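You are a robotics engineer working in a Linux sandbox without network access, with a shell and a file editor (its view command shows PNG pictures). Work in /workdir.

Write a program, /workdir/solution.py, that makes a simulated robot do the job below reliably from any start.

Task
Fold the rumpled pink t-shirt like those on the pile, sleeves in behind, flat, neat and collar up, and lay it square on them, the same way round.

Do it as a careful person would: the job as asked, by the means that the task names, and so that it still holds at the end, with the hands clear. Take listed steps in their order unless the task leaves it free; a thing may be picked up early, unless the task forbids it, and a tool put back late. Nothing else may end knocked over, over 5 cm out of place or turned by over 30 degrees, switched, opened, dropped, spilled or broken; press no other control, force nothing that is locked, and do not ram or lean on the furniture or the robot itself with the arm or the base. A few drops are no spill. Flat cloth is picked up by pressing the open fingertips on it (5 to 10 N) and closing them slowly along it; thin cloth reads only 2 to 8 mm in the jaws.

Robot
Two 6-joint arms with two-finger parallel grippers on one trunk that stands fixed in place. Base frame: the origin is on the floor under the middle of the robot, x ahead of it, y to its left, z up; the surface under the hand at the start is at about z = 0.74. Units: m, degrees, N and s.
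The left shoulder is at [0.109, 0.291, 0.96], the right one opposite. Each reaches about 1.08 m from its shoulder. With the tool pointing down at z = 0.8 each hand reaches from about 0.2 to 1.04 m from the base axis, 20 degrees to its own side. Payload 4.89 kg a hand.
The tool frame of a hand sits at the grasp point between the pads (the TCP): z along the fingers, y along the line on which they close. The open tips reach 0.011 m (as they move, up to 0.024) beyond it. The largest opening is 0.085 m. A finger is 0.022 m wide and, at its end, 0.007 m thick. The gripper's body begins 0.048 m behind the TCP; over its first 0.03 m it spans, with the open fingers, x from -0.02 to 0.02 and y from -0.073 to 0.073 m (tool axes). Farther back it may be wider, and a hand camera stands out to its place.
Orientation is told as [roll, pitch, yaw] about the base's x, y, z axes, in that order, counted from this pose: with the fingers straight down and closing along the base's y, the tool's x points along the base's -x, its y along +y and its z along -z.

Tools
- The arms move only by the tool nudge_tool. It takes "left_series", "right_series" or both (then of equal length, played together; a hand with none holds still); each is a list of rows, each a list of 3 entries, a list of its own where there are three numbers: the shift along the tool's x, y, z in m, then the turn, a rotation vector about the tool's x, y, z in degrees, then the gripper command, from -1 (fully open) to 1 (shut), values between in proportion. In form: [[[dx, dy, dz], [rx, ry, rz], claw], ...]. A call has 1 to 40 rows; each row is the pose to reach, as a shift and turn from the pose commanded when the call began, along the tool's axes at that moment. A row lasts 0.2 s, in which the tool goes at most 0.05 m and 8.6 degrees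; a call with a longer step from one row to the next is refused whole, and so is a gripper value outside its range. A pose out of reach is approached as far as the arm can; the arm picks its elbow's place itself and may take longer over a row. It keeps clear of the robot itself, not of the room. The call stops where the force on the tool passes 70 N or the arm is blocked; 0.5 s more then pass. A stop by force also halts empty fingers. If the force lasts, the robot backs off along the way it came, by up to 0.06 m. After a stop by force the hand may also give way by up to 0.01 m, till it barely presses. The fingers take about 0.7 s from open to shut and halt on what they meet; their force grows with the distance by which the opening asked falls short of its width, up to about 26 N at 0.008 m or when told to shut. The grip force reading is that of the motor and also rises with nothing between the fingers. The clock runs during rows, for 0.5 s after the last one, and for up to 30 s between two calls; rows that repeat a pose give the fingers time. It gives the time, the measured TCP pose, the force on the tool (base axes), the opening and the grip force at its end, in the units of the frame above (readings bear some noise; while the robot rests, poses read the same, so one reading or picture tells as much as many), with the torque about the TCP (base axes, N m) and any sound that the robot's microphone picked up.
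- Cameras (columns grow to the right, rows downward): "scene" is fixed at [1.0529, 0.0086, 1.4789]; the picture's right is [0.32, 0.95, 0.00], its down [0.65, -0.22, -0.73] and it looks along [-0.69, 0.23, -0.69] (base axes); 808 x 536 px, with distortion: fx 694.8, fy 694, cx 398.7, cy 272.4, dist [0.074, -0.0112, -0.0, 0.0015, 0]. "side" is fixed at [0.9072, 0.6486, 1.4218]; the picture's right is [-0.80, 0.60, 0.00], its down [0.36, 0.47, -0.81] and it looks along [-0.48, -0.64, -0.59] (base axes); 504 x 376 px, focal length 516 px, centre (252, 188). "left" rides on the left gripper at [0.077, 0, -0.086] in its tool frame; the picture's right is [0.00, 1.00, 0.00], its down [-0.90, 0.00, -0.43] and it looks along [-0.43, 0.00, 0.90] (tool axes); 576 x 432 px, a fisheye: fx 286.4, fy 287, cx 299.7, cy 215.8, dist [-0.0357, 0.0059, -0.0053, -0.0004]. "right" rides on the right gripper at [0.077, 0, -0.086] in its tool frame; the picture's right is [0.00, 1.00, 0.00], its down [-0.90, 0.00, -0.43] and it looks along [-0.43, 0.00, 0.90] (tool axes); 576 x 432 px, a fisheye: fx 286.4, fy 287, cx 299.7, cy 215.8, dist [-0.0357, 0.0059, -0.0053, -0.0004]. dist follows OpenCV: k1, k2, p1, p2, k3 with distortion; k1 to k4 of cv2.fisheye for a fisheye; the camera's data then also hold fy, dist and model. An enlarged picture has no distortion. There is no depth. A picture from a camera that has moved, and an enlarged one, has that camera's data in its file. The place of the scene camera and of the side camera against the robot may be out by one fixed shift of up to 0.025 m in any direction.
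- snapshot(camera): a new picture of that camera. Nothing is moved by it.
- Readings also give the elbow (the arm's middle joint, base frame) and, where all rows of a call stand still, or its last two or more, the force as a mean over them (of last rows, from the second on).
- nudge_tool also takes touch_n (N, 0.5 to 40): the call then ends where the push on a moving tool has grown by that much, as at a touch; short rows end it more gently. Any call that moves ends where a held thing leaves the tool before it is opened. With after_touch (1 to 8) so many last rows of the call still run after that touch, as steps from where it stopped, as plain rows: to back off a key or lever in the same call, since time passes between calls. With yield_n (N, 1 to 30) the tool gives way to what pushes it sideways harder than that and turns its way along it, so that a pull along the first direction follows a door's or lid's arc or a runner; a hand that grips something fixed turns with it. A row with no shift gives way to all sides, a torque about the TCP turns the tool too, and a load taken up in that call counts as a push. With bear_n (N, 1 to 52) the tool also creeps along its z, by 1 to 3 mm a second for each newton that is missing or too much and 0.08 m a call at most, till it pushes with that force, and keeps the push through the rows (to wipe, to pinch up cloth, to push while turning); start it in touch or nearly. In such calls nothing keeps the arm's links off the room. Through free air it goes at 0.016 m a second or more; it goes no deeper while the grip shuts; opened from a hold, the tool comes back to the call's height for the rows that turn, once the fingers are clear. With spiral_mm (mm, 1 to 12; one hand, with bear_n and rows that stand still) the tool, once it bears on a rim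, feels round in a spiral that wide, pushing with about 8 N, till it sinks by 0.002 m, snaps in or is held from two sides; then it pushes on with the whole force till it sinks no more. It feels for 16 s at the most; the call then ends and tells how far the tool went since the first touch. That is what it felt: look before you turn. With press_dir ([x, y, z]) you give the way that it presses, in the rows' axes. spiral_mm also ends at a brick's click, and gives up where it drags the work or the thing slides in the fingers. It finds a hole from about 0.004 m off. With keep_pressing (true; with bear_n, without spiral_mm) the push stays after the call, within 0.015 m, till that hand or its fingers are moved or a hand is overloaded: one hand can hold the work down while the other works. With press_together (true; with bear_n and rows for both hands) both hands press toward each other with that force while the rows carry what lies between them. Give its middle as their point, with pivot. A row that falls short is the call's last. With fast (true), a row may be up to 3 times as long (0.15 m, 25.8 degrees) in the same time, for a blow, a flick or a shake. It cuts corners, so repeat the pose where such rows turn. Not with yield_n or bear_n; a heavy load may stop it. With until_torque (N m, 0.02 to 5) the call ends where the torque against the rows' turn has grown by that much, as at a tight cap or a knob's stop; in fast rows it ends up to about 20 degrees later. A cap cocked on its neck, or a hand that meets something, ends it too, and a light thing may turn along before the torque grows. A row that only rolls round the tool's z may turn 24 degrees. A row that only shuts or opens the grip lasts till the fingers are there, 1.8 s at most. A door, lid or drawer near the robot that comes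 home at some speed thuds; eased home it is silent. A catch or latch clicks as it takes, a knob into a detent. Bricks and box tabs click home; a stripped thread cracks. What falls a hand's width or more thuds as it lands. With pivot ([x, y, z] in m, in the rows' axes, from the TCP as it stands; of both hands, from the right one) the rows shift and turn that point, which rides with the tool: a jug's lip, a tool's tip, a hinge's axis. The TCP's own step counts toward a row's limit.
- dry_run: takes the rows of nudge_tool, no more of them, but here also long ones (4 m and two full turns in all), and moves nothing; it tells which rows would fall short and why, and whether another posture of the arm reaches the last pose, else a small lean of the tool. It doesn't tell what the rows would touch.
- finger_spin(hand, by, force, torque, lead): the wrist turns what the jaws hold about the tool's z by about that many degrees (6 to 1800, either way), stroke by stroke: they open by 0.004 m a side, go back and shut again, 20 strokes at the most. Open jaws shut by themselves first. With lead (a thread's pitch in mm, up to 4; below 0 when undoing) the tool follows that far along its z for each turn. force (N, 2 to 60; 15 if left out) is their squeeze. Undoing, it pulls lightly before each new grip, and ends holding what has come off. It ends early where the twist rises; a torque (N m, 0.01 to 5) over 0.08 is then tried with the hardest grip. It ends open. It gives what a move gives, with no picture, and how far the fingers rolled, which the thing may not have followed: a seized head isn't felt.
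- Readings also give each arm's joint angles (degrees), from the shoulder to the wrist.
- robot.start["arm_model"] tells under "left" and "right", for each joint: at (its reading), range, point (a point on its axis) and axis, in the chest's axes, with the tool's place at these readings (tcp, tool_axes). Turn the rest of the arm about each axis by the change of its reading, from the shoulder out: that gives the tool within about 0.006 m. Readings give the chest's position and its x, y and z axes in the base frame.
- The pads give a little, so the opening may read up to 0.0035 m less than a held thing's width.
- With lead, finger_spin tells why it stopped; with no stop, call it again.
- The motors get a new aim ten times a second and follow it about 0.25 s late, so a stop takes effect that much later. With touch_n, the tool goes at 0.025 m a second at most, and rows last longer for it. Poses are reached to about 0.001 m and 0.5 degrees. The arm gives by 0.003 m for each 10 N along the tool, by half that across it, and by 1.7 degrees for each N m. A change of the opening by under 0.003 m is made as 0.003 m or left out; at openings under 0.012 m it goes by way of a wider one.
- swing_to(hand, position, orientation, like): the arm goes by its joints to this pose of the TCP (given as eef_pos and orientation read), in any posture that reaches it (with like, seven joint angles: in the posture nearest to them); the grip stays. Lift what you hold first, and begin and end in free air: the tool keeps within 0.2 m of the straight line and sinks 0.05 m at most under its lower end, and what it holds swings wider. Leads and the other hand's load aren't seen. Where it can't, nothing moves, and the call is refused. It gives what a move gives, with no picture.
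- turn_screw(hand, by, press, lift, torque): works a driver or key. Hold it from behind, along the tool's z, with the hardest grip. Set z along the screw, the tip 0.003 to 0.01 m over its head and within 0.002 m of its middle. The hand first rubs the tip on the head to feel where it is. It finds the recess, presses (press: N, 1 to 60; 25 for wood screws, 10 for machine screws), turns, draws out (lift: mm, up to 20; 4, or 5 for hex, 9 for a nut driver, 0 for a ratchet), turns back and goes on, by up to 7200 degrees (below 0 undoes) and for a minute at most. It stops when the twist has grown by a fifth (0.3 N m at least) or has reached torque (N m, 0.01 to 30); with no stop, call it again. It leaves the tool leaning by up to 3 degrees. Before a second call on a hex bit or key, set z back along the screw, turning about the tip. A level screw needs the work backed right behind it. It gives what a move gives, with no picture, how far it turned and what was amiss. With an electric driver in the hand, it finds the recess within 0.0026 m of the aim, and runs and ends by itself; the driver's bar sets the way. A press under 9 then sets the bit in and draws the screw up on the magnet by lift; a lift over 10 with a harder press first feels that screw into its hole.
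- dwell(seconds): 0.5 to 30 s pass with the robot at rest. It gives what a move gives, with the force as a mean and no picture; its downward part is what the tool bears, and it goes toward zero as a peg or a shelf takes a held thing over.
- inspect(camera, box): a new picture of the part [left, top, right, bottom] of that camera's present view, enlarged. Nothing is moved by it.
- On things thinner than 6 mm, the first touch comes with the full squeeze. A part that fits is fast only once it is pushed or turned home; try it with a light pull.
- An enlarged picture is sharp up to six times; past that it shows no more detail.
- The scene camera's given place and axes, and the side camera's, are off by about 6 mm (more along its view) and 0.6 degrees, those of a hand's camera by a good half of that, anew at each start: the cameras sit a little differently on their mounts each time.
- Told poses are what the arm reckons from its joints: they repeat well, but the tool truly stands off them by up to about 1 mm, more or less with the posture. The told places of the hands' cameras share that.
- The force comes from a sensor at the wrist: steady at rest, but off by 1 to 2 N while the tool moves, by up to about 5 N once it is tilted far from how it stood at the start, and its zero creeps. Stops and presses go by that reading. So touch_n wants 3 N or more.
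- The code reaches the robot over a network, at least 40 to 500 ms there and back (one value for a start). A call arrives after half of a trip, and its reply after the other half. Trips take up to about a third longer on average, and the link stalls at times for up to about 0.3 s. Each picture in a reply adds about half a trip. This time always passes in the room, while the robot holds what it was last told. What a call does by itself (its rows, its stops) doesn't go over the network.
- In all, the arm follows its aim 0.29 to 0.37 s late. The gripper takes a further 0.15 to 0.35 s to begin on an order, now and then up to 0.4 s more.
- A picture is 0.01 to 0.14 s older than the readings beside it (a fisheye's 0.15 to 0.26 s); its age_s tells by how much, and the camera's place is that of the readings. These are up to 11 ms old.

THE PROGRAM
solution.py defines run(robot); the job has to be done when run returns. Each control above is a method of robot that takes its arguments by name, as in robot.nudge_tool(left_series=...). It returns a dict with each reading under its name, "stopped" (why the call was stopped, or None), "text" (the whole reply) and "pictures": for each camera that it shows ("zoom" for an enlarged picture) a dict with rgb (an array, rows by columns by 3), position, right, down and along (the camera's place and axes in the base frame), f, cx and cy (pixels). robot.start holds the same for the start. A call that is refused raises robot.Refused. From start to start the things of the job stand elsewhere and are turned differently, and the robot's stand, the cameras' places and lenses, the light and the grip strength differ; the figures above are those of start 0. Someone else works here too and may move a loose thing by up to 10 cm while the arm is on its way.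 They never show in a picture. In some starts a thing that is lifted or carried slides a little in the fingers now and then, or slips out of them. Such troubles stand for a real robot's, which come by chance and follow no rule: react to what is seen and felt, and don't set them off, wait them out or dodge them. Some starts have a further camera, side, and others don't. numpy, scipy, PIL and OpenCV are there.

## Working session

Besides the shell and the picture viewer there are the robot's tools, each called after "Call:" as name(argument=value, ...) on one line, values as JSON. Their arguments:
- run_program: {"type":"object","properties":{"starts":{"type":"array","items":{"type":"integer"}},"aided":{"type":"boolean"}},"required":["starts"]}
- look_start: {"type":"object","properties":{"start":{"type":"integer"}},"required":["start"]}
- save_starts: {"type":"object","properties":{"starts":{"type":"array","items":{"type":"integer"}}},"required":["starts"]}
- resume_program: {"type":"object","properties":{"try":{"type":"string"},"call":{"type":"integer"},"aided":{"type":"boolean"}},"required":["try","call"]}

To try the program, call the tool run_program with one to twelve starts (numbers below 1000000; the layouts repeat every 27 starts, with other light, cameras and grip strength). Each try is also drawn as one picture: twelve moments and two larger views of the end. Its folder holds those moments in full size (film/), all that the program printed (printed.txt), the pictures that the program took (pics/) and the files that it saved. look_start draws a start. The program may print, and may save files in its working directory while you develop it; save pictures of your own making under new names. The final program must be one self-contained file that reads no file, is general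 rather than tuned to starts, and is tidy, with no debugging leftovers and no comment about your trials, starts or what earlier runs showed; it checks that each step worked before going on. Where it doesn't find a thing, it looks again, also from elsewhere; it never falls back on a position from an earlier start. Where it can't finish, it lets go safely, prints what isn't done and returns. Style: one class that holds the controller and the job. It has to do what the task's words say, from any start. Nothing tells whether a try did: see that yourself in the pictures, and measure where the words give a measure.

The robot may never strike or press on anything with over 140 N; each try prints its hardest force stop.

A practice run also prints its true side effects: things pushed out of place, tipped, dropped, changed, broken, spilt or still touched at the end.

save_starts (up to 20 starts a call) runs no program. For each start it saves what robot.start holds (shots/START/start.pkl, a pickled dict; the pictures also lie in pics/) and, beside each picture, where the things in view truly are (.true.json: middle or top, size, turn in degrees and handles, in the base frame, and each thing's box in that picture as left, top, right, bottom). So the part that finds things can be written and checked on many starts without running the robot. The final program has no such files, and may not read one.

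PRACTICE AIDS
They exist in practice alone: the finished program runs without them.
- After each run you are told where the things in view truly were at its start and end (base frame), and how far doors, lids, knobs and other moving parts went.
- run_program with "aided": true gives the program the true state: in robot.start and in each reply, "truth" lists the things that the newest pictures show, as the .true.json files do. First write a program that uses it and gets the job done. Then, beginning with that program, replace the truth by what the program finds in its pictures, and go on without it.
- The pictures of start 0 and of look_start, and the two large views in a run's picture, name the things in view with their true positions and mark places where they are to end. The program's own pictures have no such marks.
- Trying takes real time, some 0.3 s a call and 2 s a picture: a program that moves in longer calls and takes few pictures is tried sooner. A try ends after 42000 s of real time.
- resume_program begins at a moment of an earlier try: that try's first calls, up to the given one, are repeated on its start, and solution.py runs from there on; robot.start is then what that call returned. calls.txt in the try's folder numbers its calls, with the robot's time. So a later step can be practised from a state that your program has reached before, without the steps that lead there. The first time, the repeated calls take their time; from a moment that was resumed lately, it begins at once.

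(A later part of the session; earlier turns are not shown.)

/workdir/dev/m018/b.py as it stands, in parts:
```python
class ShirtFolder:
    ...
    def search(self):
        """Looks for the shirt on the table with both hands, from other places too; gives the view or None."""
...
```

View /workdir/pics/fin019.png

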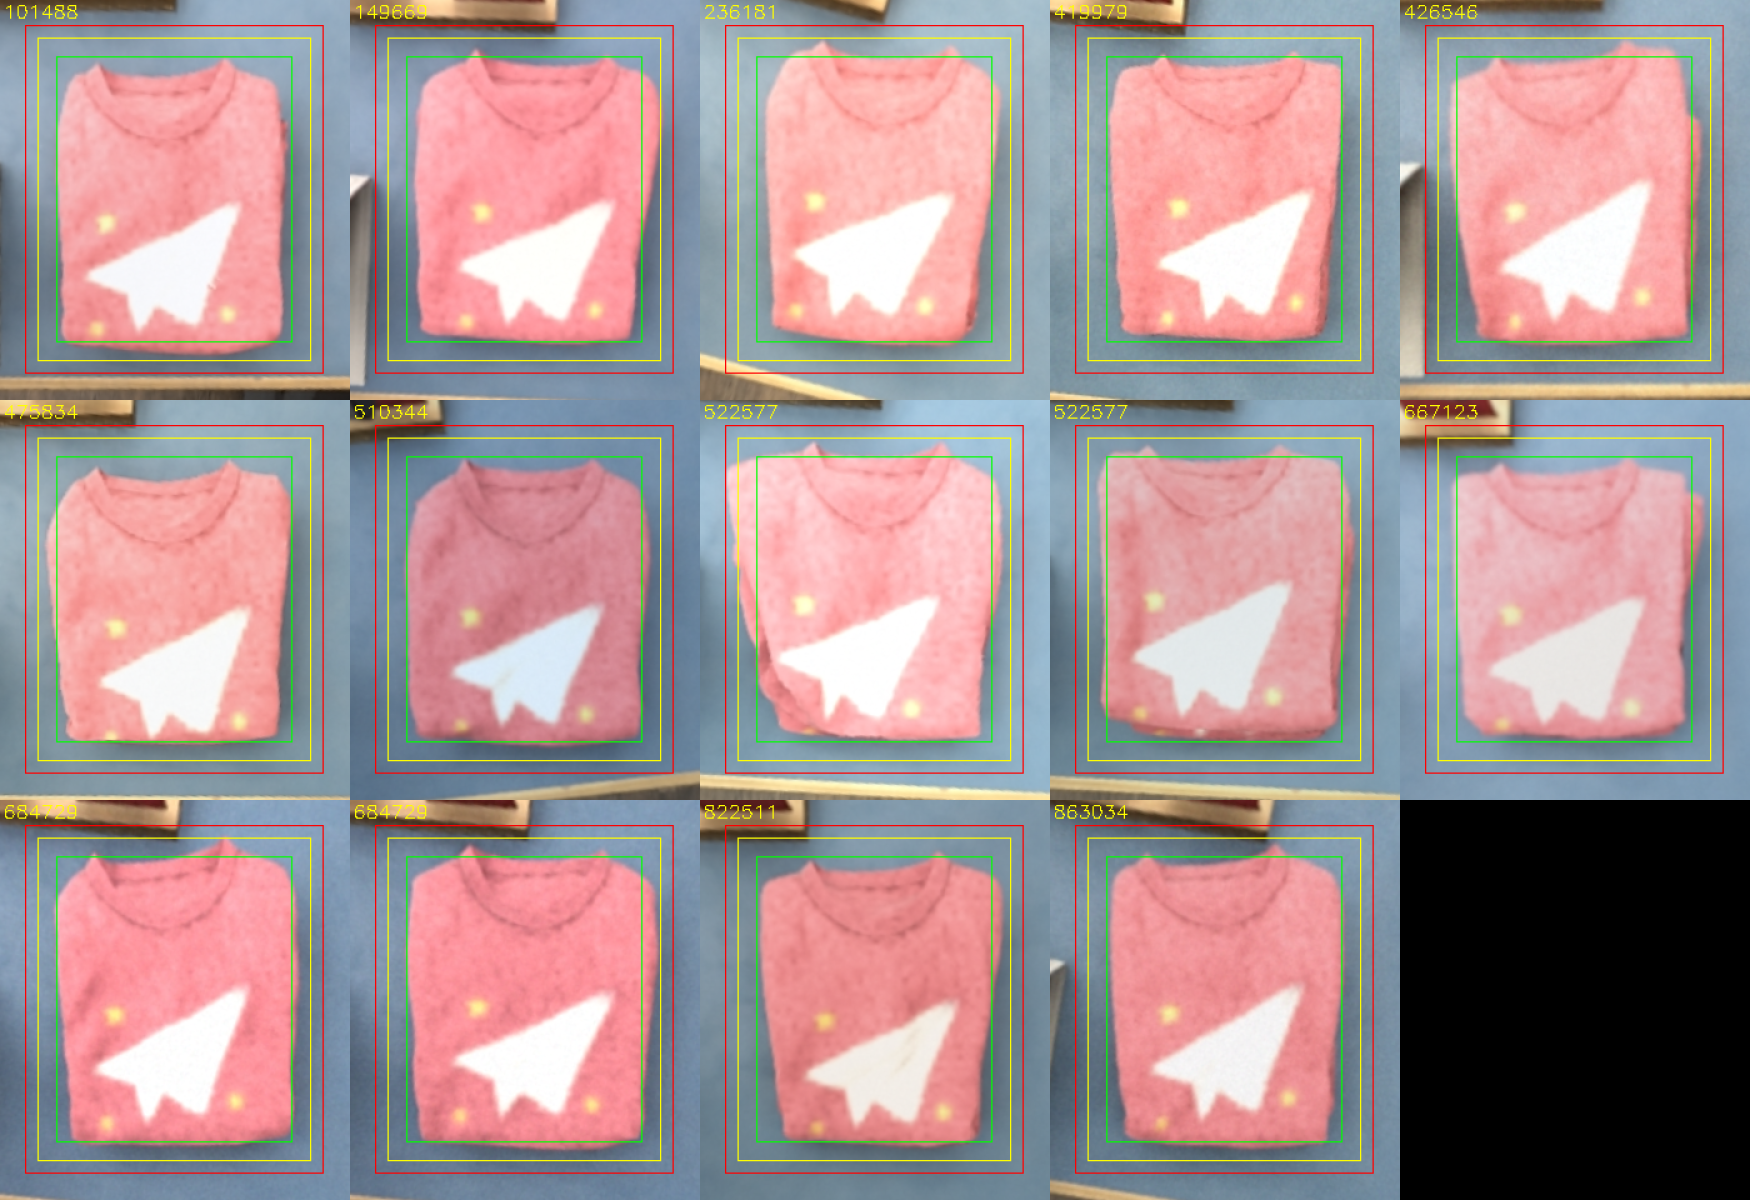

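```bash
cd /workdir && python3 - <<'E'
import os,re,random
used=set(); b19=set()
for d in os.listdir('runs'):
    m=re.search(r'start(\d+)',d)
    if m:
        used.add(int(m.group(1)))
        if d.startswith('019'): b19.add(int(m.group(1))%27)
print('layouts in 019',sorted(b19))
rest=[l for l in range(27) if l not in b19]
print('rest',rest)
random.seed(20)
out={}
for l in rest:
    while True:
        n=random.randrange(1000,37000)*27+l
        if n<1000000 and n not in used: break
    out[l]=n
print(out)
n=random.randrange(1000,37000)*27+16
print('second 16',n,n in used)
E
ls dev; cat mk.sh
```

```text
layouts in 019 [0, 6, 7, 8, 9, 10, 12, 13, 17, 19, 21, 22]
rest [1, 2, 3, 4, 5, 11, 14, 15, 16, 18, 20, 23, 24, 25, 26]
{1: 294544, 2: 486758, 3: 206607, 4: 606370, 5: 326705, 11: 74747, 14: 755177, 15: 746727, 16: 159721, 18: 209700, 20: 248339, 23: 591728, 24: 866454, 25: 822202, 26: 755999}
second 16 396214 False
after.py
cal.py
chk.py
chk2.py
core.py
corner.py
devs.py
e1.py
e2.py
e3.py
e4.py
fake.py
fake2.py
fake3.py
fin.py
fin2.py
fin3.py
final_016.py
final_017.py
final_018.py
final_019.py
finals.pkl
fit.py
flats.pkl
geo.py
hang.py
hi.py
hi2.py
ids.txt
land.py
last.py
lib.py
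m
m011
m012
m013
m014
m015
m016
m017
m018
mont.py
near.py
neck.py
p1.py
p2.py
p3.py
proj.py
reach.py
reg.py
reg2.py
roll.py
roll2.py
roll3.py
sc.py
score.py
sol_011.py
sol_012.py
sol_013.py
sol_014.py
sol_015.py
sol_016dev.py
st.py
st17.py
stages.py
t1.py
t10.py
t2.py
t3.py
t4.py
t5.py
t6.py
t7.py
t8.py
t9.py
tips.py
whites.py
#!/bin/bash
# mk.sh [final]
cd /workdir/dev/m
if [ "$1" = final ]; then cat a.py b.py c.py | grep -v '#dev$' > /workdir/solution.py; else cat a.py b.py c.py dbg.py "$@" > /workdir/solution.py; fi
```

```bash
cd /workdir && sed -n 1,420p solution.py
```

```text
"""Spreads a rumpled t-shirt, folds it and lays it on the pile of folded ones.

The shirt is strung out from hand to hand until it is held by two corners, then lifted by its shoulders and
by its hem until it lies flat, face down, with its collar toward the robot. Both sides are folded in, the hem
is folded up to the collar, and the packet is turned over onto the pile with both hands.

Work is done in the table's frame: u runs away from the robot, v to the left, both from the near right corner.
Points and directions on the table are complex numbers u + iv. The pose of a hand is a row of seven numbers:
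u and v of the middle of its fingertips, their height over the table, yaw, pitch, roll and the opening.
"""
from contextlib import suppress
from itertools import product
from types import SimpleNamespace

import cv2
import numpy as np
from scipy import linalg, ndimage
from scipy.spatial.transform import Rotation

LEFT, RIGHT = BOTH = (0, 1)
NAMES = ("left", "right")
SIDE = (1, -1)
DOWN = np.diag([-1.0, 1.0, -1.0])
CAMERA = np.array([0.077, 0.0, -0.086])
OPEN = 0.085
REACH = 1.105
TIME_LIMIT, ATTEMPT_TIME = 900.0, 280.0
TROUBLES = (RuntimeError, ValueError, IndexError)

# How far each number of a pose may give way to keep the arms in reach and clear of things.
FREE = np.array([0.05, 0.05, 0.05, 40, 25, 25])
AIMED = np.array([0.02, 0.02, 0.01, 5, 3, 5])
HELD = np.array([0.002, 0.002, 0.001, 25, 20, 20])
CARRIED = np.array([0.002, 0.002, 0.001, 10, 8, 30])
PINCH = np.array([0.0003, 0.0003, 0.0001, 18, 20, 5])
CLOSING = np.array([0.0001, 0.0001, 0.00005, 0.1, 5, 0.1])
FIXED = np.array([0.0001, 0.0001, 0.00005, 0.1, 0.1, 0.1])

# Half of the shirt's pattern: across from its middle (real), up from its hem (imaginary).
HEM, ARMPIT, CUFF, TIP = 0.152 + 0j, 0.152 + 0.252j, 0.196 + 0.236j, 0.243 + 0.314j
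SHOULDER, COLLAR, NECK = 0.145 + 0.380j, 0.054 + 0.428j, 0.415j
MIDDLE, PRINT = 0.22j, 0.25j
FULL_LENGTH, FOLDED_WIDTH, FOLDED_LENGTH = 0.432, 0.186, 0.226
# The side creases taper toward the hem, which lies underneath and must not peep out.
HEM_CREASE, TOP_CREASE = 0.077 + 0j, 0.089 + 0.35j


def along(angle):
    return np.exp(1j * np.radians(angle))


def bearing(z):
    return np.degrees(np.angle(z))


def unit(z):
    return z / max(abs(z), 1e-9)


def dot(a, b):
    return np.real(a * np.conj(b))


def wrap(angle, period=360.0):
    return (angle + period / 2) % period - period / 2


def plane(p):
    return p[..., 0] + 1j * p[..., 1]


def raised(z, height):
    return np.stack(np.broadcast_arrays(np.real(z), np.imag(z), height), -1)


def mirrored(z, side):
    return side * np.real(z) + 1j * np.imag(z)


def extreme(points, direction):
    return points[np.argmax(dot(points, direction))]


def resample(ring, count):
    ring = np.r_[ring, ring[:1]]
    run = np.r_[0, np.cumsum(abs(np.diff(ring)))]
    return np.interp(np.linspace(0, run[-1], count, endpoint=False), run, ring)


# ---- The arms

def tip_length(opening):
    """How far the fingertips stand out beyond the TCP."""
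    return 0.011 + 0.057 * (np.sqrt(1 - (opening / 0.114 - 0.1045) ** 2) - 0.766)


def tool_pose(q):
    """TCP position and tool axes of poses."""
    angles = q[..., [3, 5, 4]].reshape(-1, 3) * [1, 1, -1]
    axes = (Rotation.from_euler("ZXY", angles, degrees=True).as_matrix() @ DOWN).reshape(q.shape[:-1] + (3, 3))
    p = q[..., :3] - tip_length(q[..., 6:]) * axes[..., 2]
    p[..., 2] += 0.011 * abs(axes[..., 2, 0]) + (q[..., 6] / 2 + 0.007) * abs(axes[..., 2, 1])
    return p, axes


def arm_model(side, shoulder, q):
    """Balls that fill the arm at these poses (fingers first), their radii, and the room left in its joints."""
    def chain(a, b, count):
        return a[..., None, :] + np.linspace(0, 1, count)[:, None] * (b - a)[..., None, :]

    p, axes = tool_pose(q)
    x, y, z = np.moveaxis(axes, -1, 0)
    wrist = p - 0.242 * z
    out = plane(wrist - shoulder)
    heading = np.angle(out) + side * np.arcsin(0.134 / np.maximum(abs(out), 0.135))
    ahead, across = raised(np.exp(1j * heading), 0.0), raised(1j * np.exp(1j * heading), 0.0)
    link = np.cross(z, across)
    bend = np.linalg.norm(link, axis=-1)
    link /= bend[..., None] + 1e-9
    outer = wrist - 0.1 * link
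    inner = outer + 0.134 * side * across
    span = np.linalg.norm(inner - shoulder, axis=-1, keepdims=True)
    line = (inner - shoulder) / span
    part = (span ** 2 + 0.425 ** 2 - 0.392 ** 2) / (2 * span)
    elbow = shoulder + part * line + np.sqrt(np.maximum(0.425 ** 2 - part ** 2, 1e-4)) * np.cross(line, across)
    twist = np.degrees(heading) - q[..., 3]
    twist += wrap(np.degrees(np.arctan2((y * link).sum(-1), -(x * link).sum(-1))) - twist)
    half, inward = q[..., 6:] / 2, -side * across
    tips, knuckles = p + (tip_length(2 * half) - 0.012) * z, p - 0.058 * z
    parts = [(tips - half * y, tips + half * y, 2, 0.012),
             (p - 0.015 * z - (half + 0.012) * y, p - 0.015 * z + (half + 0.012) * y, 2, 0.016),
             (knuckles - (0.04 + half / 4) * y, knuckles + (0.04 + half / 4) * y, 2, 0.022),
             (p + 0.079 * x - 0.098 * z, p + 0.045 * x - 0.115 * z, 2, 0.024),
             (p - 0.036 * x - 0.072 * z, p - 0.036 * x - 0.1 * z, 2, 0.021),
             (p - 0.09 * z, wrist - 0.04 * z, 6, 0.042),
             (wrist - 0.05 * link, outer - 0.04 * link, 3, 0.042),
             (outer - 0.045 * inward, inner - 0.03 * inward, 4, 0.042),
             (0.87 * inner + 0.13 * elbow, 0.13 * inner + 0.87 * elbow, 7, 0.055),
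             (elbow - 0.02 * inward, elbow + 0.16 * inward, 3, 0.076),
             (shoulder + 0.138 * inward, 0.15 * shoulder + 0.85 * elbow + 0.138 * inward, 6, 0.081)]
    balls = np.concatenate([chain(a, b, count) for a, b, count, _ in parts], -2)
    radii = np.concatenate([np.full(count, radius) for _, _, count, radius in parts])
    joints = [0.812 - span[..., 0], span[..., 0] - 0.16, ((inner - shoulder) * ahead).sum(-1) - 0.04,
              0.002 * (170 - abs(twist)), 0.1 * (bend - 0.35)]
    return balls, radii, joints


def least(gaps):
    """A smooth minimum over the last axis."""
    low = gaps.min(-1)
    return low - 0.002 * np.log(np.exp(np.maximum((low[..., None] - gaps) / 0.002, -20)).sum(-1))


def gap_between(a, a_radii, b, b_radii):
    squares = (a * a).sum(-1)[..., None] + (b * b).sum(-1)[..., None, :] - 2 * a @ np.swapaxes(b, -1, -2)
    return least((np.sqrt(np.maximum(squares, 1e-9)) - b_radii).min(-1) - a_radii)


def gap_to_box(balls, radii, low, high, height):
    beyond = np.maximum(raised(low, -1.0) - balls, balls - raised(high, height))
    return least(np.linalg.norm(np.maximum(beyond, 0), axis=-1) + np.minimum(beyond.max(-1), 0) - radii)


# ---- Pictures

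def make_grid(low, high, cell):
    u, v = np.mgrid[low.real:high.real:cell, low.imag:high.imag:cell]
    return SimpleNamespace(low=low, cell=cell, at=u + 1j * v)


def fill(grid, polygon):
    z = (polygon - grid.low) * 16 / grid.cell
    mask = np.zeros(grid.at.shape, "u1")
    return cv2.fillPoly(mask, [np.round(np.c_[z.imag, z.real]).astype("i4")], 1, shift=4) > 0


def lookup(grid, field, z):
    i = np.clip(((z.real - grid.low.real) / grid.cell + 0.5).astype("i4"), 0, field.shape[0] - 1)
    j = np.clip(((z.imag - grid.low.imag) / grid.cell + 0.5).astype("i4"), 0, field.shape[1] - 1)
    return field[i, j]


def outline(grid, mask):
    ring = max(cv2.findContours(mask.astype("u1"), cv2.RETR_EXTERNAL, cv2.CHAIN_APPROX_NONE)[0], key=len)
    return grid.at[ring[:, 0, 1], ring[:, 0, 0]]


def hull(points):
    return plane(cv2.convexHull(np.c_[points.real, points.imag].astype("f4"))[:, 0].astype(float))


def outside(grid, mask):
    return (ndimage.distance_transform_edt(~mask) * grid.cell).astype("f4")


def morph(mask, operation, radius):
    disc = cv2.getStructuringElement(cv2.MORPH_ELLIPSE, (2 * radius + 1, 2 * radius + 1))
    return cv2.morphologyEx(mask.astype("u1"), operation, disc) > 0


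def opened(mask, radius):
    return morph(mask, cv2.MORPH_OPEN, radius)


def grown(mask, radius):
    return morph(mask, cv2.MORPH_DILATE, radius)


def shrunk(mask, radius):
    return morph(mask, cv2.MORPH_ERODE, radius)


def solid(mask, radius):
    return ndimage.binary_fill_holes(opened(morph(mask, cv2.MORPH_CLOSE, radius), radius))


def blobs(mask, smallest):
    """The connected parts of a mask, largest first."""
    labels, _ = ndimage.label(mask)
    sizes = np.bincount(labels.ravel())[1:]
    return [labels == i + 1 for i in np.argsort(-sizes) if sizes[i] >= smallest]


def best_shift(fixed, moved, most):
    """The shift, in cells, that lays one picture best on another."""
    score = cv2.matchTemplate(np.pad(fixed.astype("f4"), most), moved.astype("f4"), cv2.TM_CCORR)
    shifts = plane(np.moveaxis(np.indices(score.shape), 0, -1) - most)
    return shifts.flat[np.argmax(score - 2 * abs(shifts))]


def top_view(pic, points, height):
    """What the fisheye picture shows at these points of a level plane; black where it shows nothing."""
    ray = raised(points, height) - pic["position"]
    off = ray @ pic["right"] + 1j * (ray @ pic["down"])
    angle = np.arctan2(abs(off), ray @ pic["along"])
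    off *= angle * np.polyval([*pic["dist"][::-1], 1.0], angle ** 2) / np.maximum(abs(off), 1e-9)
    cols = np.where(angle < 1.0, pic["cx"] + pic["f"] * off.real, -9.0)
    rows = pic["cy"] + pic["fy"] * off.imag
    return cv2.remap(pic["rgb"], cols.astype("f4"), rows.astype("f4"), cv2.INTER_LINEAR)


def colours(pic, points, height):
    """Masks of the table's blue, the shirts' pink and their print's white."""
    r, g, b = np.moveaxis(cv2.GaussianBlur(top_view(pic, points, height).astype("f4"), (0, 0), 0.7), -1, 0)
    blue = (b - r > 0.05 * b + 2) & (g > r) & (b > 60) & (r > 0.35 * b)
    # The table serves as the measure of the light: the print is lighter and paler, even where it looks bluish or grey.
    table = np.median([r[blue], g[blue], b[blue]], 1) if blue.any() else (150, 175, 200)
    blue &= (r < 1.35 * table[0]) | (r * table[2] < 1.12 * b * table[0])
    vivid = (r - g > 0.22 * r) | ((r > 200) & (r - g > 12) & (b > g - 8))
    pink = vivid & (r > 70) & (g > 0.3 * r) & (b > 0.86 * g) & (r > b)
    white = (np.minimum(np.minimum(r, g), b) > min(185, 1.3 * table[1])) & (b > g - 22) & ~blue & ~pink
    return np.array([blue, pink, white])


def read_pile(pic, guess, top):
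    """The pile's outline, its middle, the way its collars point, its print, creases and deep shadows; or None."""
    def darker(share):
        return shade < share * cv2.morphologyEx(shade, cv2.MORPH_CLOSE, np.ones((9, 9)))

    grid = make_grid(guess - 0.28 - 0.28j, guess + 0.28 + 0.28j, 0.002)
    parts = blobs(opened(solid(colours(pic, grid.at, top - 0.014)[1], 2), 4), 6000)
    if not parts:
        return None
    mask = min(parts, key=lambda part: abs(grid.at[part].mean() - guess))
    ring = hull(grid.at[mask])
    (u, v), (a, b), angle = cv2.minAreaRect(np.c_[ring.real, ring.imag].astype("f4"))
    middle, axis = complex(u, v), along(wrap(angle + 90 * (b > a), 180))
    _, pink, white = colours(pic, grid.at, top)
    marks = grid.at[opened(white & fill(grid, ring), 2)]
    if len(marks) > 200 and dot(marks.mean() - middle, axis) > 0.02:
        axis = -axis
    plain = ~grown(opened(~pink, 1), 3)
    shade = cv2.GaussianBlur(top_view(pic, grid.at, top)[..., 1].astype("f4"), (0, 0), 1)
    shadows = grid.at[darker(0.65) & shrunk(mask, 3)]
    shade[~plain] = np.median(shade[plain & mask])
    return SimpleNamespace(ring=ring, middle=middle, axis=axis, print=marks, shadows=shadows,
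                           creases=grid.at[darker(0.8) & shrunk(plain, 1) & shrunk(mask, 8)])


def rim_at(view, point):
    """The point of the shirt's outline nearest to a point, and the outward direction there."""
    edge = view.ring[np.argmin(abs(view.ring - point))]
    return edge, unit(edge - view.cloth[abs(view.cloth - edge) < 0.025].mean())


def corner_at(view, point, outward):
    """The corner of the shirt's outline near a point."""
    edge, _ = rim_at(view, point)
    return rim_at(view, extreme(view.ring[abs(view.ring - edge) < 0.035], outward))


# ---- The shirt's pattern
# A lay tells how the pattern lies on the table: u, v, turn, then a normal's angle and an offset for each fold.

def whole(*half):
    return np.r_[half, mirrored(np.array(half), -1)[::-1]]


def make_pattern():
    grid = make_grid(-0.6 - 0.4j, 0.6 + 0.8j, 0.003)
    off_cloth = outside(grid, fill(grid, whole(HEM, ARMPIT, CUFF, TIP, SHOULDER, COLLAR, NECK)))
    from_armhole = abs(mirrored(grid.at, np.sign(grid.at.real)) - (ARMPIT + SHOULDER) / 2)
    body = resample(whole(HEM, ARMPIT, SHOULDER, COLLAR, NECK), 70)
    sleeves = whole(*resample(np.array([ARMPIT, CUFF, TIP, SHOULDER]), 14)[1:-4])
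    weights = np.r_[np.ones(len(body)), np.full(len(sleeves), 0.35)]
    return SimpleNamespace(grid=grid, off_cloth=off_cloth, rim=np.r_[body, sleeves],
                           weights=(weights / weights.sum()).astype("f4"),
                           off_reach=np.minimum(off_cloth, 0.008 + np.maximum(from_armhole - 0.125, 0)).astype("f4"))


PATTERN = make_pattern()


def creases(lays):
    return [(np.exp(1j * lays[:, k:k + 1]).astype("c8"), lays[:, k + 1:k + 2].astype("f4"))
            for k in range(3, lays.shape[1], 2)]


def laid(lays, points):
    """Where points of the pattern lie on the table."""
    z = (np.asarray(points) - MIDDLE).astype("c8")[None]
    for normal, offset in creases(lays):
        z = z - 2 * normal * np.maximum(dot(z, normal) - offset, 0)
    return z * np.exp(1j * lays[:, 2:3]).astype("c8") + plane(lays).astype("c8")[:, None]


def layers(lays, points):
    """The points of the pattern at points of the table, layer by layer, each with how far it is beyond a fold."""
    z = (points.astype("c8") - plane(lays).astype("c8")[:, None]) * np.exp(-1j * lays[:, 2:3]).astype("c8")
    found = [(z, np.float32(0))]
    for normal, offset in creases(lays)[::-1]:
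        unfolded = []
        for z, beyond in found:
            over = dot(z, normal) - offset
            unfolded += [(z, np.maximum(beyond, over)), (z - 2 * normal * over, np.maximum(beyond, over))]
        found = unfolded
    return [(z + np.complex64(MIDDLE), beyond) for z, beyond in found]


def fit_pattern(view, folds):
    """The misfit and the lay with so many folds that explains the shirt's outline best."""
    def misfit(lays):
        over = np.minimum(lookup(view.grid, off_shirt, laid(lays, PATTERN.rim)), 0.05)
        bare = [np.maximum(lookup(PATTERN.grid, PATTERN.off_reach, z), beyond) for z, beyond in layers(lays, rim)]
        return np.sqrt(over ** 2 @ PATTERN.weights + 2 * (np.minimum(np.min(bare, 0), 0.05) ** 2).mean(1))

    off_shirt, rim = outside(view.grid, view.mask), resample(view.ring, 90)
    rng = np.random.default_rng(folds)
    lays = rng.random(((600, 6000, 14000)[folds], 3 + 2 * folds)) * ([0, 0, 2 * np.pi] + [2 * np.pi, 0.2] * folds)
    z = laid(lays, PATTERN.rim)
    for axis, part in enumerate((np.real, np.imag)):
        lays[:, axis] = (part(rim).max() + part(rim).min() - part(z).max(1) - part(z).min(1)) / 2
    cost = misfit(lays)
    scale = np.array([0.01, 0.01, 0.07] + [0.1, 0.012] * folds)
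    for count, rounds, tries, step in ((288, 8, 10, 1.3), (48, 10, 24, 0.7), (12, 14, 40, 0.3)):
        best = np.argsort(cost)[:count]
        lays, cost = lays[best], cost[best]
        for _ in range(rounds):
            nudge = rng.normal(size=(count, tries, len(scale))) * rng.uniform(0.1, 1, (count, tries, 1))
            near = np.concatenate([lays[:, None], lays[:, None] + step * scale * nudge], 1)
            costs = misfit(near.reshape(-1, len(scale))).reshape(count, -1)
            lays, cost = near[np.arange(count), costs.argmin(1)], costs.min(1)
    return cost.min(), lays[[cost.argmin()]]


def find_handle(view, lay, side, start, end, ideal):
    """The best place to take one half of the shirt along an edge of its pattern."""
    inward = unit(1j * (end - start))
    inward *= np.sign(dot(inward, MIDDLE - start))
    found = []
    for point in np.linspace(start, end, 16):
        spot, inner, nearer = laid(lay, mirrored(point + np.array([0, 0.01 * inward, 0.01 * inward - 0.02]), side))[0]
        edge, out = corner_at(view, spot, rim_at(view, spot)[1]) if point == HEM else rim_at(view, spot)
        foreign = 0.0
        for z, beyond in layers(lay, edge - 0.012 * out + 0.015 * np.array([0, 1, -1, 1j, -1j])):
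            there = (lookup(PATTERN.grid, PATTERN.off_cloth, z) < 0.004) & (beyond < 0.004)
            foreign = max(foreign, np.max(abs(z - mirrored(point, side)) * there))
        off = abs(edge - spot) - (0.025 if point == HEM else 0.012)
        cost = abs(point.real - ideal) + 3 * max(0, off) + 3 * max(0, foreign - 0.06)
        cost += min((edge - 0.01 * out).real, (edge - 0.01 * out).imag) < 0
        found.append(SimpleNamespace(cost=cost, point=mirrored(point, side), edge=edge, out=out,
                                     inward=unit(nearer - inner)))
    return min(found, key=lambda handle: handle.cost)


def flat_frame(view, lay):
    """Origin and across direction of the pattern of a shirt that lies open, and its worst flaw (1 is tolerable)."""
    across = np.exp(1j * lay[0, 2])
    origin = plane(lay)[0] - MIDDLE * across
    ring = (view.ring - origin) / across
    top = ring[(ring.imag > 0.34) & (abs(ring.real) < 0.12)]
    if len(top) < 20:
        return origin, across, np.inf
    profile = np.array([NECK, NECK + 0.03, COLLAR, SHOULDER, TIP])
    shifts = np.arange(-0.03, 0.03, 0.001)
    rise = top.imag - np.interp(abs(top.real - shifts[:, None]), profile.real, profile.imag)
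    best = np.argmin(rise.std(1))
    neck = NECK + shifts[best] + 1j * rise[best].mean()
    hem = (extreme(ring, 1 - 1j) + extreme(ring, -1 - 1j)) / 2
    origin, across = origin + neck * across, across * unit(neck - hem) / 1j
    origin -= NECK * across
    flaws = [rise[best].std() / 0.007, abs(abs(neck - hem) - NECK.imag + 0.004) / 0.022]
    for side in SIDE:
        half = mirrored((view.ring - origin) / across, side)
        seam = half[(half.real > 0.06) & (abs(half.imag - 0.13) < 0.07)]
        sleeve = half[abs(half.imag - 0.29) < 0.07]
        flaws += [abs(seam.real - HEM.real).max(initial=0) / 0.017, abs(extreme(half, 1 - 1j) - HEM) / 0.028,
                  abs(half - SHOULDER).min() / 0.015, abs(half - COLLAR).min() / 0.009,
                  (0.21 - sleeve.real.max(initial=0)) / 0.03]
    return origin, across, max(flaws)


class ShirtFolder:
    """Controls the robot and does the job. A step that fails raises RuntimeError."""

    def __init__(self, robot):
        self.robot, self.state = robot, robot.start
        self.origin, self.axes = np.array([0.0, 0.0, 0.74]), np.eye(3)
        self.level = np.zeros(2)
        self.opening = [OPEN, OPEN]
```

Call:
run_program(starts=[159721,396214,294544,486758,206607,606370,326705,74747,755177,746727,209700,248339])

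```text
start 159721: the program ran to its end; ended at 495 s after 222 calls; force stops 0; side effects: none; picture: runs/020_start159721/film.png
truly, at the start (base frame, m): pink t-shirt middle [0.638, 0.015, 0.77], its own corners (two of the hem, then the upper outer ends) [[0.632, 0.051, 0.741], [0.687, 0.071, 0.742], [0.645, 0.07, 0.763], [0.655, -0.014, 0.741]], the middle of its top edge [0.71, 0.017, 0.743], 21% lying open; folded pink t-shirt middle [0.817, 0.256, 0.771], turned -130.0 degrees; folded pink t-shirt middle [0.815, 0.25, 0.75], turned -132.0 degrees
truly, at the end (base frame, m): pink t-shirt middle [0.811, 0.26, 0.794], its own corners (two of the hem, then the upper outer ends) [[0.917, 0.246, 0.783], [0.851, 0.202, 0.792], [0.864, 0.243, 0.793], [0.798, 0.218, 0.79]], the middle of its top edge [0.905, 0.19, 0.783], 27% lying open; folded pink t-shirt middle [0.821, 0.257, 0.771], turned -131.0 degrees; folded pink t-shirt middle [0.817, 0.251, 0.75], turned -133.0 degrees; star pane middle [1.021, 0.177, 0.798], turned 45.0 degrees; house pane middle [1.103, 0.259, 0.798], turned 45.0 degrees; moon pane middle [1.082, 0.116, 0.798], turned 45.0 degrees; pane rack middle [1.092, 0.187, 0.751], turned 45.0 degrees; tree pane middle [1.164, 0.198, 0.798], turned 45.0 degrees
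Starting again, as the shirt overhangs the pile
The shirt lies folded on the pile.

start 396214: the program ran to its end; ended at 252 s after 116 calls; force stops 0; side effects: none; picture: runs/020_start396214/film.png
truly, at the start (base frame, m): pink t-shirt middle [0.638, 0.015, 0.77], its own corners (two of the hem, then the upper outer ends) [[0.632, 0.051, 0.741], [0.687, 0.071, 0.742], [0.645, 0.07, 0.763], [0.655, -0.014, 0.741]], the middle of its top edge [0.71, 0.017, 0.743], 21% lying open; folded pink t-shirt middle [0.817, 0.256, 0.771], turned -130.0 degrees; folded pink t-shirt middle [0.815, 0.25, 0.75], turned -132.0 degrees
truly, at the end (base frame, m): pink t-shirt middle [0.814, 0.257, 0.794], its own corners (two of the hem, then the upper outer ends) [[0.908, 0.219, 0.79], [0.849, 0.173, 0.786], [0.863, 0.27, 0.796], [0.818, 0.231, 0.801]], the middle of its top edge [0.909, 0.181, 0.781], 28% lying open; folded pink t-shirt middle [0.817, 0.256, 0.771], turned -130.0 degrees; folded pink t-shirt middle [0.815, 0.25, 0.75], turned -132.0 degrees; star pane middle [1.021, 0.177, 0.798], turned 45.0 degrees; house pane middle [1.103, 0.259, 0.798], turned 45.0 degrees; moon pane middle [1.082, 0.116, 0.798], turned 45.0 degrees; pane rack middle [1.092, 0.187, 0.751], turned 45.0 degrees; tree pane middle [1.164, 0.198, 0.798], turned 45.0 degrees
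The shirt lies folded on the pile.

start 294544: the program ran to its end; ended at 291 s after 123 calls; force stops 0; side effects: none; picture: runs/020_start294544/film.png
truly, at the start (base frame, m): pink t-shirt middle [0.712, 0.228, 0.77], its own corners (two of the hem, then the upper outer ends) [[0.676, 0.232, 0.741], [0.672, 0.291, 0.742], [0.662, 0.25, 0.763], [0.746, 0.236, 0.741]], the middle of its top edge [0.731, 0.298, 0.743], 21% lying open; folded pink t-shirt middle [0.668, 0.578, 0.771], turned -78.0 degrees; folded pink t-shirt middle [0.67, 0.576, 0.75], turned -81.0 degrees
truly, at the end (base frame, m): pink t-shirt middle [0.657, 0.572, 0.796], its own corners (two of the hem, then the upper outer ends) [[0.74, 0.619, 0.792], [0.747, 0.568, 0.789], [0.673, 0.611, 0.795], [0.674, 0.541, 0.803]], the middle of its top edge [0.768, 0.602, 0.783], 26% lying open; folded pink t-shirt middle [0.668, 0.578, 0.771], turned -78.0 degrees; star pane middle [0.847, 0.597, 0.798], turned 90.0 degrees; folded pink t-shirt middle [0.67, 0.576, 0.75], turned -81.0 degrees; house pane middle [0.847, 0.713, 0.798], turned 90.0 degrees; moon pane middle [0.933, 0.597, 0.798], turned 90.0 degrees; pane rack middle [0.89, 0.655, 0.751], turned 90.0 degrees; tree pane middle [0.933, 0.713, 0.798], turned 90.0 degrees
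Spreading again, as the fingers closed on nothing
The shirt lies folded on the pile.

start 486758: the program ran to its end; ended at 294 s after 116 calls; force stops 0; side effects: none; picture: runs/020_start486758/film.png
truly, at the start (base frame, m): pink t-shirt middle [0.709, -0.049, 0.77], its own corners (two of the hem, then the upper outer ends) [[0.673, -0.044, 0.741], [0.673, 0.015, 0.742], [0.66, -0.025, 0.763], [0.743, -0.044, 0.741]], the middle of its top edge [0.731, 0.019, 0.743], 21% lying open; folded pink t-shirt middle [0.725, 0.391, 0.771], turned -94.0 degrees; folded pink t-shirt middle [0.723, 0.379, 0.75], turned -97.0 degrees; star pane middle [0.897, 0.397, 0.798], turned 90.0 degrees; house pane middle [0.897, 0.513, 0.798], turned 90.0 degrees; moon pane middle [0.983, 0.397, 0.798], turned 90.0 degrees
truly, at the end (base frame, m): pink t-shirt middle [0.718, 0.386, 0.796], its own corners (two of the hem, then the upper outer ends) [[0.825, 0.409, 0.788], [0.807, 0.347, 0.784], [0.747, 0.398, 0.797], [0.726, 0.347, 0.79]], the middle of its top edge [0.828, 0.386, 0.789], 25% lying open; folded pink t-shirt middle [0.725, 0.391, 0.771], turned -94.0 degrees; folded pink t-shirt middle [0.723, 0.379, 0.75], turned -97.0 degrees; star pane middle [0.897, 0.397, 0.798], turned 90.0 degrees; house pane middle [0.897, 0.513, 0.798], turned 90.0 degrees; moon pane middle [0.983, 0.397, 0.798], turned 90.0 degrees; pane rack middle [0.94, 0.455, 0.751], turned 90.0 degrees; tree pane middle [0.983, 0.513, 0.798], turned 90.0 degrees; leaflet middle [0.646, 0.72, 0.873], turned 90.0 degrees
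The shirt lies folded on the pile.

start 206607: the program ran to its end; ended at 577 s after 284 calls; force stops 0; side effects: none; picture: runs/020_start206607/film.png
truly, at the start (base frame, m): pink t-shirt middle [0.442, 0.066, 0.77], its own corners (two of the hem, then the upper outer ends) [[0.41, 0.084, 0.741], [0.43, 0.139, 0.742], [0.405, 0.106, 0.763], [0.475, 0.059, 0.741]], the middle of its top edge [0.487, 0.121, 0.743], 21% lying open; moon pane middle [0.733, 0.397, 0.798], turned 90.0 degrees; star pane middle [0.647, 0.397, 0.798], turned 90.0 degrees; tree pane middle [0.733, 0.513, 0.798], turned 90.0 degrees; house pane middle [0.647, 0.513, 0.798], turned 90.0 degrees; pane rack middle [0.69, 0.455, 0.751], turned 90.0 degrees; folded pink t-shirt middle [0.459, 0.304, 0.771], turned -105.0 degrees; folded pink t-shirt middle [0.455, 0.295, 0.75], turned -107.0 degrees
truly, at the end (base frame, m): pink t-shirt middle [0.456, 0.277, 0.795], its own corners (two of the hem, then the upper outer ends) [[0.552, 0.292, 0.787], [0.512, 0.2, 0.789], [0.478, 0.273, 0.793], [0.5, 0.307, 0.8]], the middle of its top edge [0.573, 0.259, 0.783], 28% lying open; folded pink t-shirt middle [0.468, 0.275, 0.771], turned -98.0 degrees; folded pink t-shirt middle [0.463, 0.283, 0.75], turned -110.0 degrees; star pane middle [0.647, 0.397, 0.798], turned 90.0 degrees; moon pane middle [0.733, 0.397, 0.798], turned 90.0 degrees; house pane middle [0.647, 0.513, 0.798], turned 90.0 degrees; pane rack middle [0.69, 0.455, 0.751], turned 90.0 degrees
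Starting again, as the shirt does not lie smooth on the pile
Starting again, as the fingers closed on nothing
The shirt lies folded on the pile.

start 606370: the program ran to its end; ended at 245 s after 116 calls; force stops 0; side effects: none; picture: runs/020_start606370/film.png
truly, at the start (base frame, m): pink t-shirt middle [0.657, -0.172, 0.77], its own corners (two of the hem, then the upper outer ends) [[0.621, -0.172, 0.741], [0.611, -0.114, 0.742], [0.605, -0.155, 0.763], [0.69, -0.161, 0.741]], the middle of its top edge [0.668, -0.101, 0.743], 21% lying open; folded pink t-shirt middle [0.67, 0.176, 0.771], turned -92.0 degrees; folded pink t-shirt middle [0.668, 0.166, 0.75], turned -94.0 degrees; star pane middle [0.847, 0.197, 0.798], turned 90.0 degrees; moon pane middle [0.933, 0.197, 0.798], turned 90.0 degrees; house pane middle [0.847, 0.313, 0.798], turned 90.0 degrees
truly, at the end (base frame, m): pink t-shirt middle [0.663, 0.171, 0.795], its own corners (two of the hem, then the upper outer ends) [[0.77, 0.219, 0.786], [0.743, 0.148, 0.79], [0.713, 0.132, 0.791], [0.678, 0.139, 0.79]], the middle of its top edge [0.78, 0.171, 0.783], 27% lying open; folded pink t-shirt middle [0.671, 0.177, 0.771], turned -93.0 degrees; star pane middle [0.847, 0.197, 0.798], turned 90.0 degrees; folded pink t-shirt middle [0.668, 0.166, 0.75], turned -95.0 degrees; house pane middle [0.847, 0.313, 0.798], turned 90.0 degrees; moon pane middle [0.933, 0.197, 0.798], turned 90.0 degrees; pane rack middle [0.89, 0.255, 0.751], turned 90.0 degrees; tree pane middle [0.933, 0.313, 0.798], turned 90.0 degrees
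The shirt lies folded on the pile.

start 326705: the program ran to its end; ended at 256 s after 116 calls; force stops 0; side effects: none; picture: runs/020_start326705/film.png
truly, at the start (base frame, m): pink t-shirt middle [0.425, -0.061, 0.77], its own corners (two of the hem, then the upper outer ends) [[0.392, -0.044, 0.741], [0.41, 0.012, 0.742], [0.386, -0.023, 0.763], [0.459, -0.066, 0.741]], the middle of its top edge [0.467, -0.003, 0.743], 21% lying open; star pane middle [0.597, 0.347, 0.798], turned 90.0 degrees; moon pane middle [0.683, 0.347, 0.798], turned 90.0 degrees; folded pink t-shirt middle [0.381, 0.322, 0.771], turned -89.0 degrees; house pane middle [0.597, 0.463, 0.798], turned 90.0 degrees; pane rack middle [0.64, 0.405, 0.751], turned 90.0 degrees; tree pane middle [0.683, 0.463, 0.798], turned 90.0 degrees; folded pink t-shirt middle [0.38, 0.314, 0.75], turned -92.0 degrees
truly, at the end (base frame, m): pink t-shirt middle [0.369, 0.321, 0.796], its own corners (two of the hem, then the upper outer ends) [[0.444, 0.371, 0.785], [0.429, 0.287, 0.783], [0.453, 0.323, 0.784], [0.38, 0.307, 0.797]], the middle of its top edge [0.495, 0.317, 0.783], 29% lying open; folded pink t-shirt middle [0.381, 0.322, 0.771], turned -89.0 degrees; folded pink t-shirt middle [0.38, 0.314, 0.75], turned -92.0 degrees; star pane middle [0.597, 0.347, 0.798], turned 90.0 degrees; house pane middle [0.597, 0.463, 0.798], turned 90.0 degrees; moon pane middle [0.683, 0.347, 0.798], turned 90.0 degrees; pane rack middle [0.64, 0.405, 0.751], turned 90.0 degrees; tree pane middle [0.683, 0.463, 0.798], turned 90.0 degrees
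The shirt lies folded on the pile.

start 74747: the program ran to its end; ended at 242 s after 116 calls; force stops 0; side effects: none; picture: runs/020_start74747/film.png
truly, at the start (base frame, m): pink t-shirt middle [0.425, -0.154, 0.77], its own corners (two of the hem, then the upper outer ends) [[0.398, -0.129, 0.741], [0.43, -0.08, 0.742], [0.398, -0.106, 0.763], [0.456, -0.168, 0.741]], the middle of its top edge [0.481, -0.11, 0.743], 21% lying open; folded pink t-shirt middle [0.405, 0.195, 0.771], turned -75.0 degrees; folded pink t-shirt middle [0.407, 0.193, 0.75], turned -77.0 degrees; star pane middle [0.597, 0.247, 0.798], turned 90.0 degrees; moon pane middle [0.683, 0.247, 0.798], turned 90.0 degrees
truly, at the end (base frame, m): pink t-shirt middle [0.391, 0.188, 0.797], its own corners (two of the hem, then the upper outer ends) [[0.476, 0.257, 0.79], [0.465, 0.201, 0.792], [0.43, 0.23, 0.805], [0.423, 0.136, 0.79]], the middle of its top edge [0.498, 0.226, 0.783], 25% lying open; folded pink t-shirt middle [0.405, 0.195, 0.771], turned -75.0 degrees; folded pink t-shirt middle [0.407, 0.193, 0.75], turned -77.0 degrees; star pane middle [0.597, 0.247, 0.798], turned 90.0 degrees; house pane middle [0.597, 0.363, 0.798], turned 90.0 degrees; moon pane middle [0.683, 0.247, 0.798], turned 90.0 degrees; pane rack middle [0.64, 0.305, 0.751], turned 90.0 degrees; tree pane middle [0.683, 0.363, 0.798], turned 90.0 degrees
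The shirt lies folded on the pile.

start 755177: the program ran to its end; ended at 296 s after 116 calls; force stops 0; side effects: none; picture: runs/020_start755177/film.png
truly, at the start (base frame, m): pink t-shirt middle [0.797, 0.055, 0.77], its own corners (two of the hem, then the upper outer ends) [[0.761, 0.053, 0.741], [0.748, 0.11, 0.742], [0.744, 0.069, 0.763], [0.829, 0.068, 0.741]], the middle of its top edge [0.805, 0.126, 0.743], 21% lying open; folded pink t-shirt middle [0.758, 0.369, 0.771], turned -91.0 degrees; folded pink t-shirt middle [0.757, 0.359, 0.75], turned -94.0 degrees; star pane middle [0.947, 0.447, 0.798], turned 90.0 degrees
truly, at the end (base frame, m): pink t-shirt middle [0.744, 0.372, 0.794], its own corners (two of the hem, then the upper outer ends) [[0.86, 0.422, 0.792], [0.846, 0.336, 0.791], [0.782, 0.408, 0.795], [0.752, 0.347, 0.791]], the middle of its top edge [0.856, 0.379, 0.792], 28% lying open; folded pink t-shirt middle [0.758, 0.369, 0.771], turned -91.0 degrees; folded pink t-shirt middle [0.757, 0.359, 0.75], turned -94.0 degrees; star pane middle [0.947, 0.447, 0.798], turned 90.0 degrees; moon pane middle [1.033, 0.447, 0.798], turned 90.0 degrees; house pane middle [0.947, 0.563, 0.798], turned 90.0 degrees; pane rack middle [0.99, 0.505, 0.751], turned 90.0 degrees; tree pane middle [1.033, 0.563, 0.798], turned 90.0 degrees
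The shirt lies folded on the pile.

start 746727: the program ran to its end; ended at 395 s after 177 calls; force stops 0; side effects: none; picture: runs/020_start746727/film.png
truly, at the start (base frame, m): pink t-shirt middle [0.709, 0.122, 0.77], its own corners (two of the hem, then the upper outer ends) [[0.674, 0.129, 0.741], [0.675, 0.188, 0.742], [0.661, 0.148, 0.763], [0.743, 0.127, 0.741]], the middle of its top edge [0.734, 0.189, 0.743], 21% lying open; folded pink t-shirt middle [0.742, 0.463, 0.771], turned -95.0 degrees; folded pink t-shirt middle [0.74, 0.45, 0.75], turned -97.0 degrees
truly, at the end (base frame, m): pink t-shirt middle [0.739, 0.464, 0.796], its own corners (two of the hem, then the upper outer ends) [[0.827, 0.491, 0.786], [0.808, 0.414, 0.783], [0.771, 0.465, 0.799], [0.739, 0.452, 0.787]], the middle of its top edge [0.849, 0.453, 0.783], 28% lying open; folded pink t-shirt middle [0.742, 0.463, 0.771], turned -95.0 degrees; folded pink t-shirt middle [0.74, 0.45, 0.75], turned -97.0 degrees; star pane middle [0.947, 0.547, 0.798], turned 90.0 degrees; house pane middle [0.947, 0.663, 0.798], turned 90.0 degrees; moon pane middle [1.033, 0.547, 0.798], turned 90.0 degrees; pane rack middle [0.99, 0.605, 0.751], turned 90.0 degrees
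Spreading again, as the shirt slipped out of a hand
The shirt lies folded on the pile.

start 209700: the program ran to its end; ended at 312 s after 134 calls; force stops 0; side effects: none; picture: runs/020_start209700/film.png
truly, at the start (base frame, m): pink t-shirt middle [0.466, -0.105, 0.77], its own corners (two of the hem, then the upper outer ends) [[0.433, -0.089, 0.741], [0.449, -0.033, 0.742], [0.427, -0.067, 0.763], [0.5, -0.109, 0.741]], the middle of its top edge [0.507, -0.046, 0.743], 21% lying open; star pane middle [0.597, 0.247, 0.798], turned 90.0 degrees; moon pane middle [0.683, 0.247, 0.798], turned 90.0 degrees; folded pink t-shirt middle [0.425, 0.221, 0.771], turned -84.0 degrees; folded pink t-shirt middle [0.427, 0.216, 0.75], turned -87.0 degrees; pane rack middle [0.64, 0.305, 0.751], turned 90.0 degrees; house pane middle [0.597, 0.363, 0.798], turned 90.0 degrees; tree pane middle [0.683, 0.363, 0.798], turned 90.0 degrees
truly, at the end (base frame, m): pink t-shirt middle [0.414, 0.216, 0.795], its own corners (two of the hem, then the upper outer ends) [[0.495, 0.268, 0.786], [0.487, 0.195, 0.789], [0.447, 0.242, 0.804], [0.422, 0.206, 0.787]], the middle of its top edge [0.535, 0.231, 0.784], 28% lying open; folded pink t-shirt middle [0.425, 0.221, 0.771], turned -84.0 degrees; folded pink t-shirt middle [0.427, 0.216, 0.75], turned -87.0 degrees; star pane middle [0.597, 0.247, 0.798], turned 90.0 degrees; house pane middle [0.597, 0.363, 0.798], turned 90.0 degrees; moon pane middle [0.683, 0.247, 0.798], turned 90.0 degrees; pane rack middle [0.64, 0.305, 0.751], turned 90.0 degrees; tree pane middle [0.683, 0.363, 0.798], turned 90.0 degrees
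The shirt lies folded on the pile.

start 248339: the program ran to its end; ended at 263 s after 116 calls; force stops 0; side effects: none; picture: runs/020_start248339/film.png
truly, at the start (base frame, m): pink t-shirt middle [0.605, 0.137, 0.77], its own corners (two of the hem, then the upper outer ends) [[0.575, 0.158, 0.741], [0.601, 0.211, 0.742], [0.572, 0.181, 0.763], [0.638, 0.128, 0.741]], the middle of its top edge [0.655, 0.188, 0.743], 21% lying open; folded pink t-shirt middle [0.632, 0.52, 0.771], turned -94.0 degrees; folded pink t-shirt middle [0.63, 0.509, 0.75], turned -96.0 degrees; star pane middle [0.797, 0.547, 0.798], turned 90.0 degrees
truly, at the end (base frame, m): pink t-shirt middle [0.625, 0.519, 0.794], its own corners (two of the hem, then the upper outer ends) [[0.728, 0.586, 0.791], [0.708, 0.486, 0.79], [0.662, 0.509, 0.791], [0.65, 0.475, 0.79]], the middle of its top edge [0.745, 0.523, 0.783], 28% lying open; folded pink t-shirt middle [0.632, 0.52, 0.771], turned -94.0 degrees; folded pink t-shirt middle [0.63, 0.509, 0.75], turned -96.0 degrees; star pane middle [0.797, 0.547, 0.798], turned 90.0 degrees; house pane middle [0.797, 0.663, 0.798], turned 90.0 degrees; moon pane middle [0.883, 0.547, 0.798], turned 90.0 degrees; pane rack middle [0.84, 0.605, 0.751], turned 90.0 degrees; tree pane middle [0.883, 0.663, 0.798], turned 90.0 degrees
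The shirt lies folded on the pile.
```

```bash
cd /workdir && cat dev/fin3.py && sed -n 1,60p dev/fin2.py
```

```text
"""Final piles of runs of the final build, in the frame of the pile as seen before."""
import sys,glob,json,numpy as np,cv2; sys.path.insert(0,'/workdir/dev'); from mont import mont; from stages import m
def load(f):
    p=json.load(open(f)); p={k:np.array(v) if isinstance(v,list) else v for k,v in p.items()}; p['position']=p['position']-[0,0,.74]; p['rgb']=cv2.imread(f[:-4]+'png')[...,::-1].copy(); return p
ims=[]
for r in sys.argv[1:]:
    n=int(r.split('start')[1]); T=[t for f in glob.glob('shots/%d/pics/*.true.json'%(n%27)) for t in json.load(open(f))['things'] if t['name'].startswith('folded') and t['centre'][2]>.76][0]; pc=complex(*T['centre'][:2])
    P=[load(f) for f in sorted(glob.glob(r+'/pics/*_left.json'))]; P=[p for p in P[1:] if abs(p['position'][2]-.42)<.03]; I=[i for i in range(1,len(P)-1) if m.dot(m.plane(P[i]['right']),m.plane(P[i-1]['right']))<-.2 and m.dot(m.plane(P[i]['right']),m.plane(P[i+1]['right']))<-.2]
    for k in [i-1 for i in I]:
        b=m.read_pile(P[k],pc,.042); a=m.read_pile(P[k+2],pc,.068); g=m.make_grid(-.16-.14j,.16+.14j,.001)
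        ways=b.axis*np.array([1,1j,-1,-1j])
        print(n,'beyond far/left/near/right',[round(1000*(m.dot(a.ring,w).max()-m.dot(b.ring,w).max())) for w in ways],'print shift',np.round(1000*(a.print.mean()-b.print.mean())/b.axis))
        im=m.top_view(P[k+2],b.middle+b.axis*(g.at+.004),.055).copy()
        for e,col in ((0,(0,255,0)),(15,(255,255,0)),(25,(255,0,0))): cv2.rectangle(im,(140-94-e,160-114-e),(140+94+e,160+114+e),col,1)
        im=im[::-1,::-1,::-1].copy(); cv2.putText(im,str(n),(2,14),0,.5,(0,255,255)); ims.append(im)
mont([ims[i:i+5] for i in range(0,len(ims),5)],'/workdir/pics/a.png',400)
"""Final piles of unaided runs: the last pile picture, in the frame of the pile as seen before; the picture before beside it."""
import sys,glob,pickle,numpy as np,cv2; sys.path.insert(0,'/workdir/dev'); from mont import mont; from stages import m
ims=[]
for r in sys.argv[1:]:
    fs=[f for f in sorted(glob.glob(r+'/k*pile.pkl')) if 'put_on' not in f]; d=[pickle.load(open(f,'rb')) for f in fs]
    for k in range(0,len(d)-2,3):
        b=m.read_pile(d[k]['pics'][0],d[k]['pile'].mean(),.042); g=m.make_grid(-.16-.14j,.16+.14j,.001)
        im=m.top_view(d[k+2]['pics'][0],b.middle+b.axis*(g.at+.004),.055).copy()
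        for e,col in ((0,(0,255,0)),(15,(255,255,0)),(25,(255,0,0))): cv2.rectangle(im,(140-94-e,160-114-e),(140+94+e,160+114+e),col,1)
        im=im[::-1,::-1,::-1].copy(); cv2.putText(im,r.split('start')[1],(2,14),0,.5,(0,255,255)); ims.append(im)
mont([ims[i:i+5] for i in range(0,len(ims),5)],'/workdir/pics/a.png',400)
```

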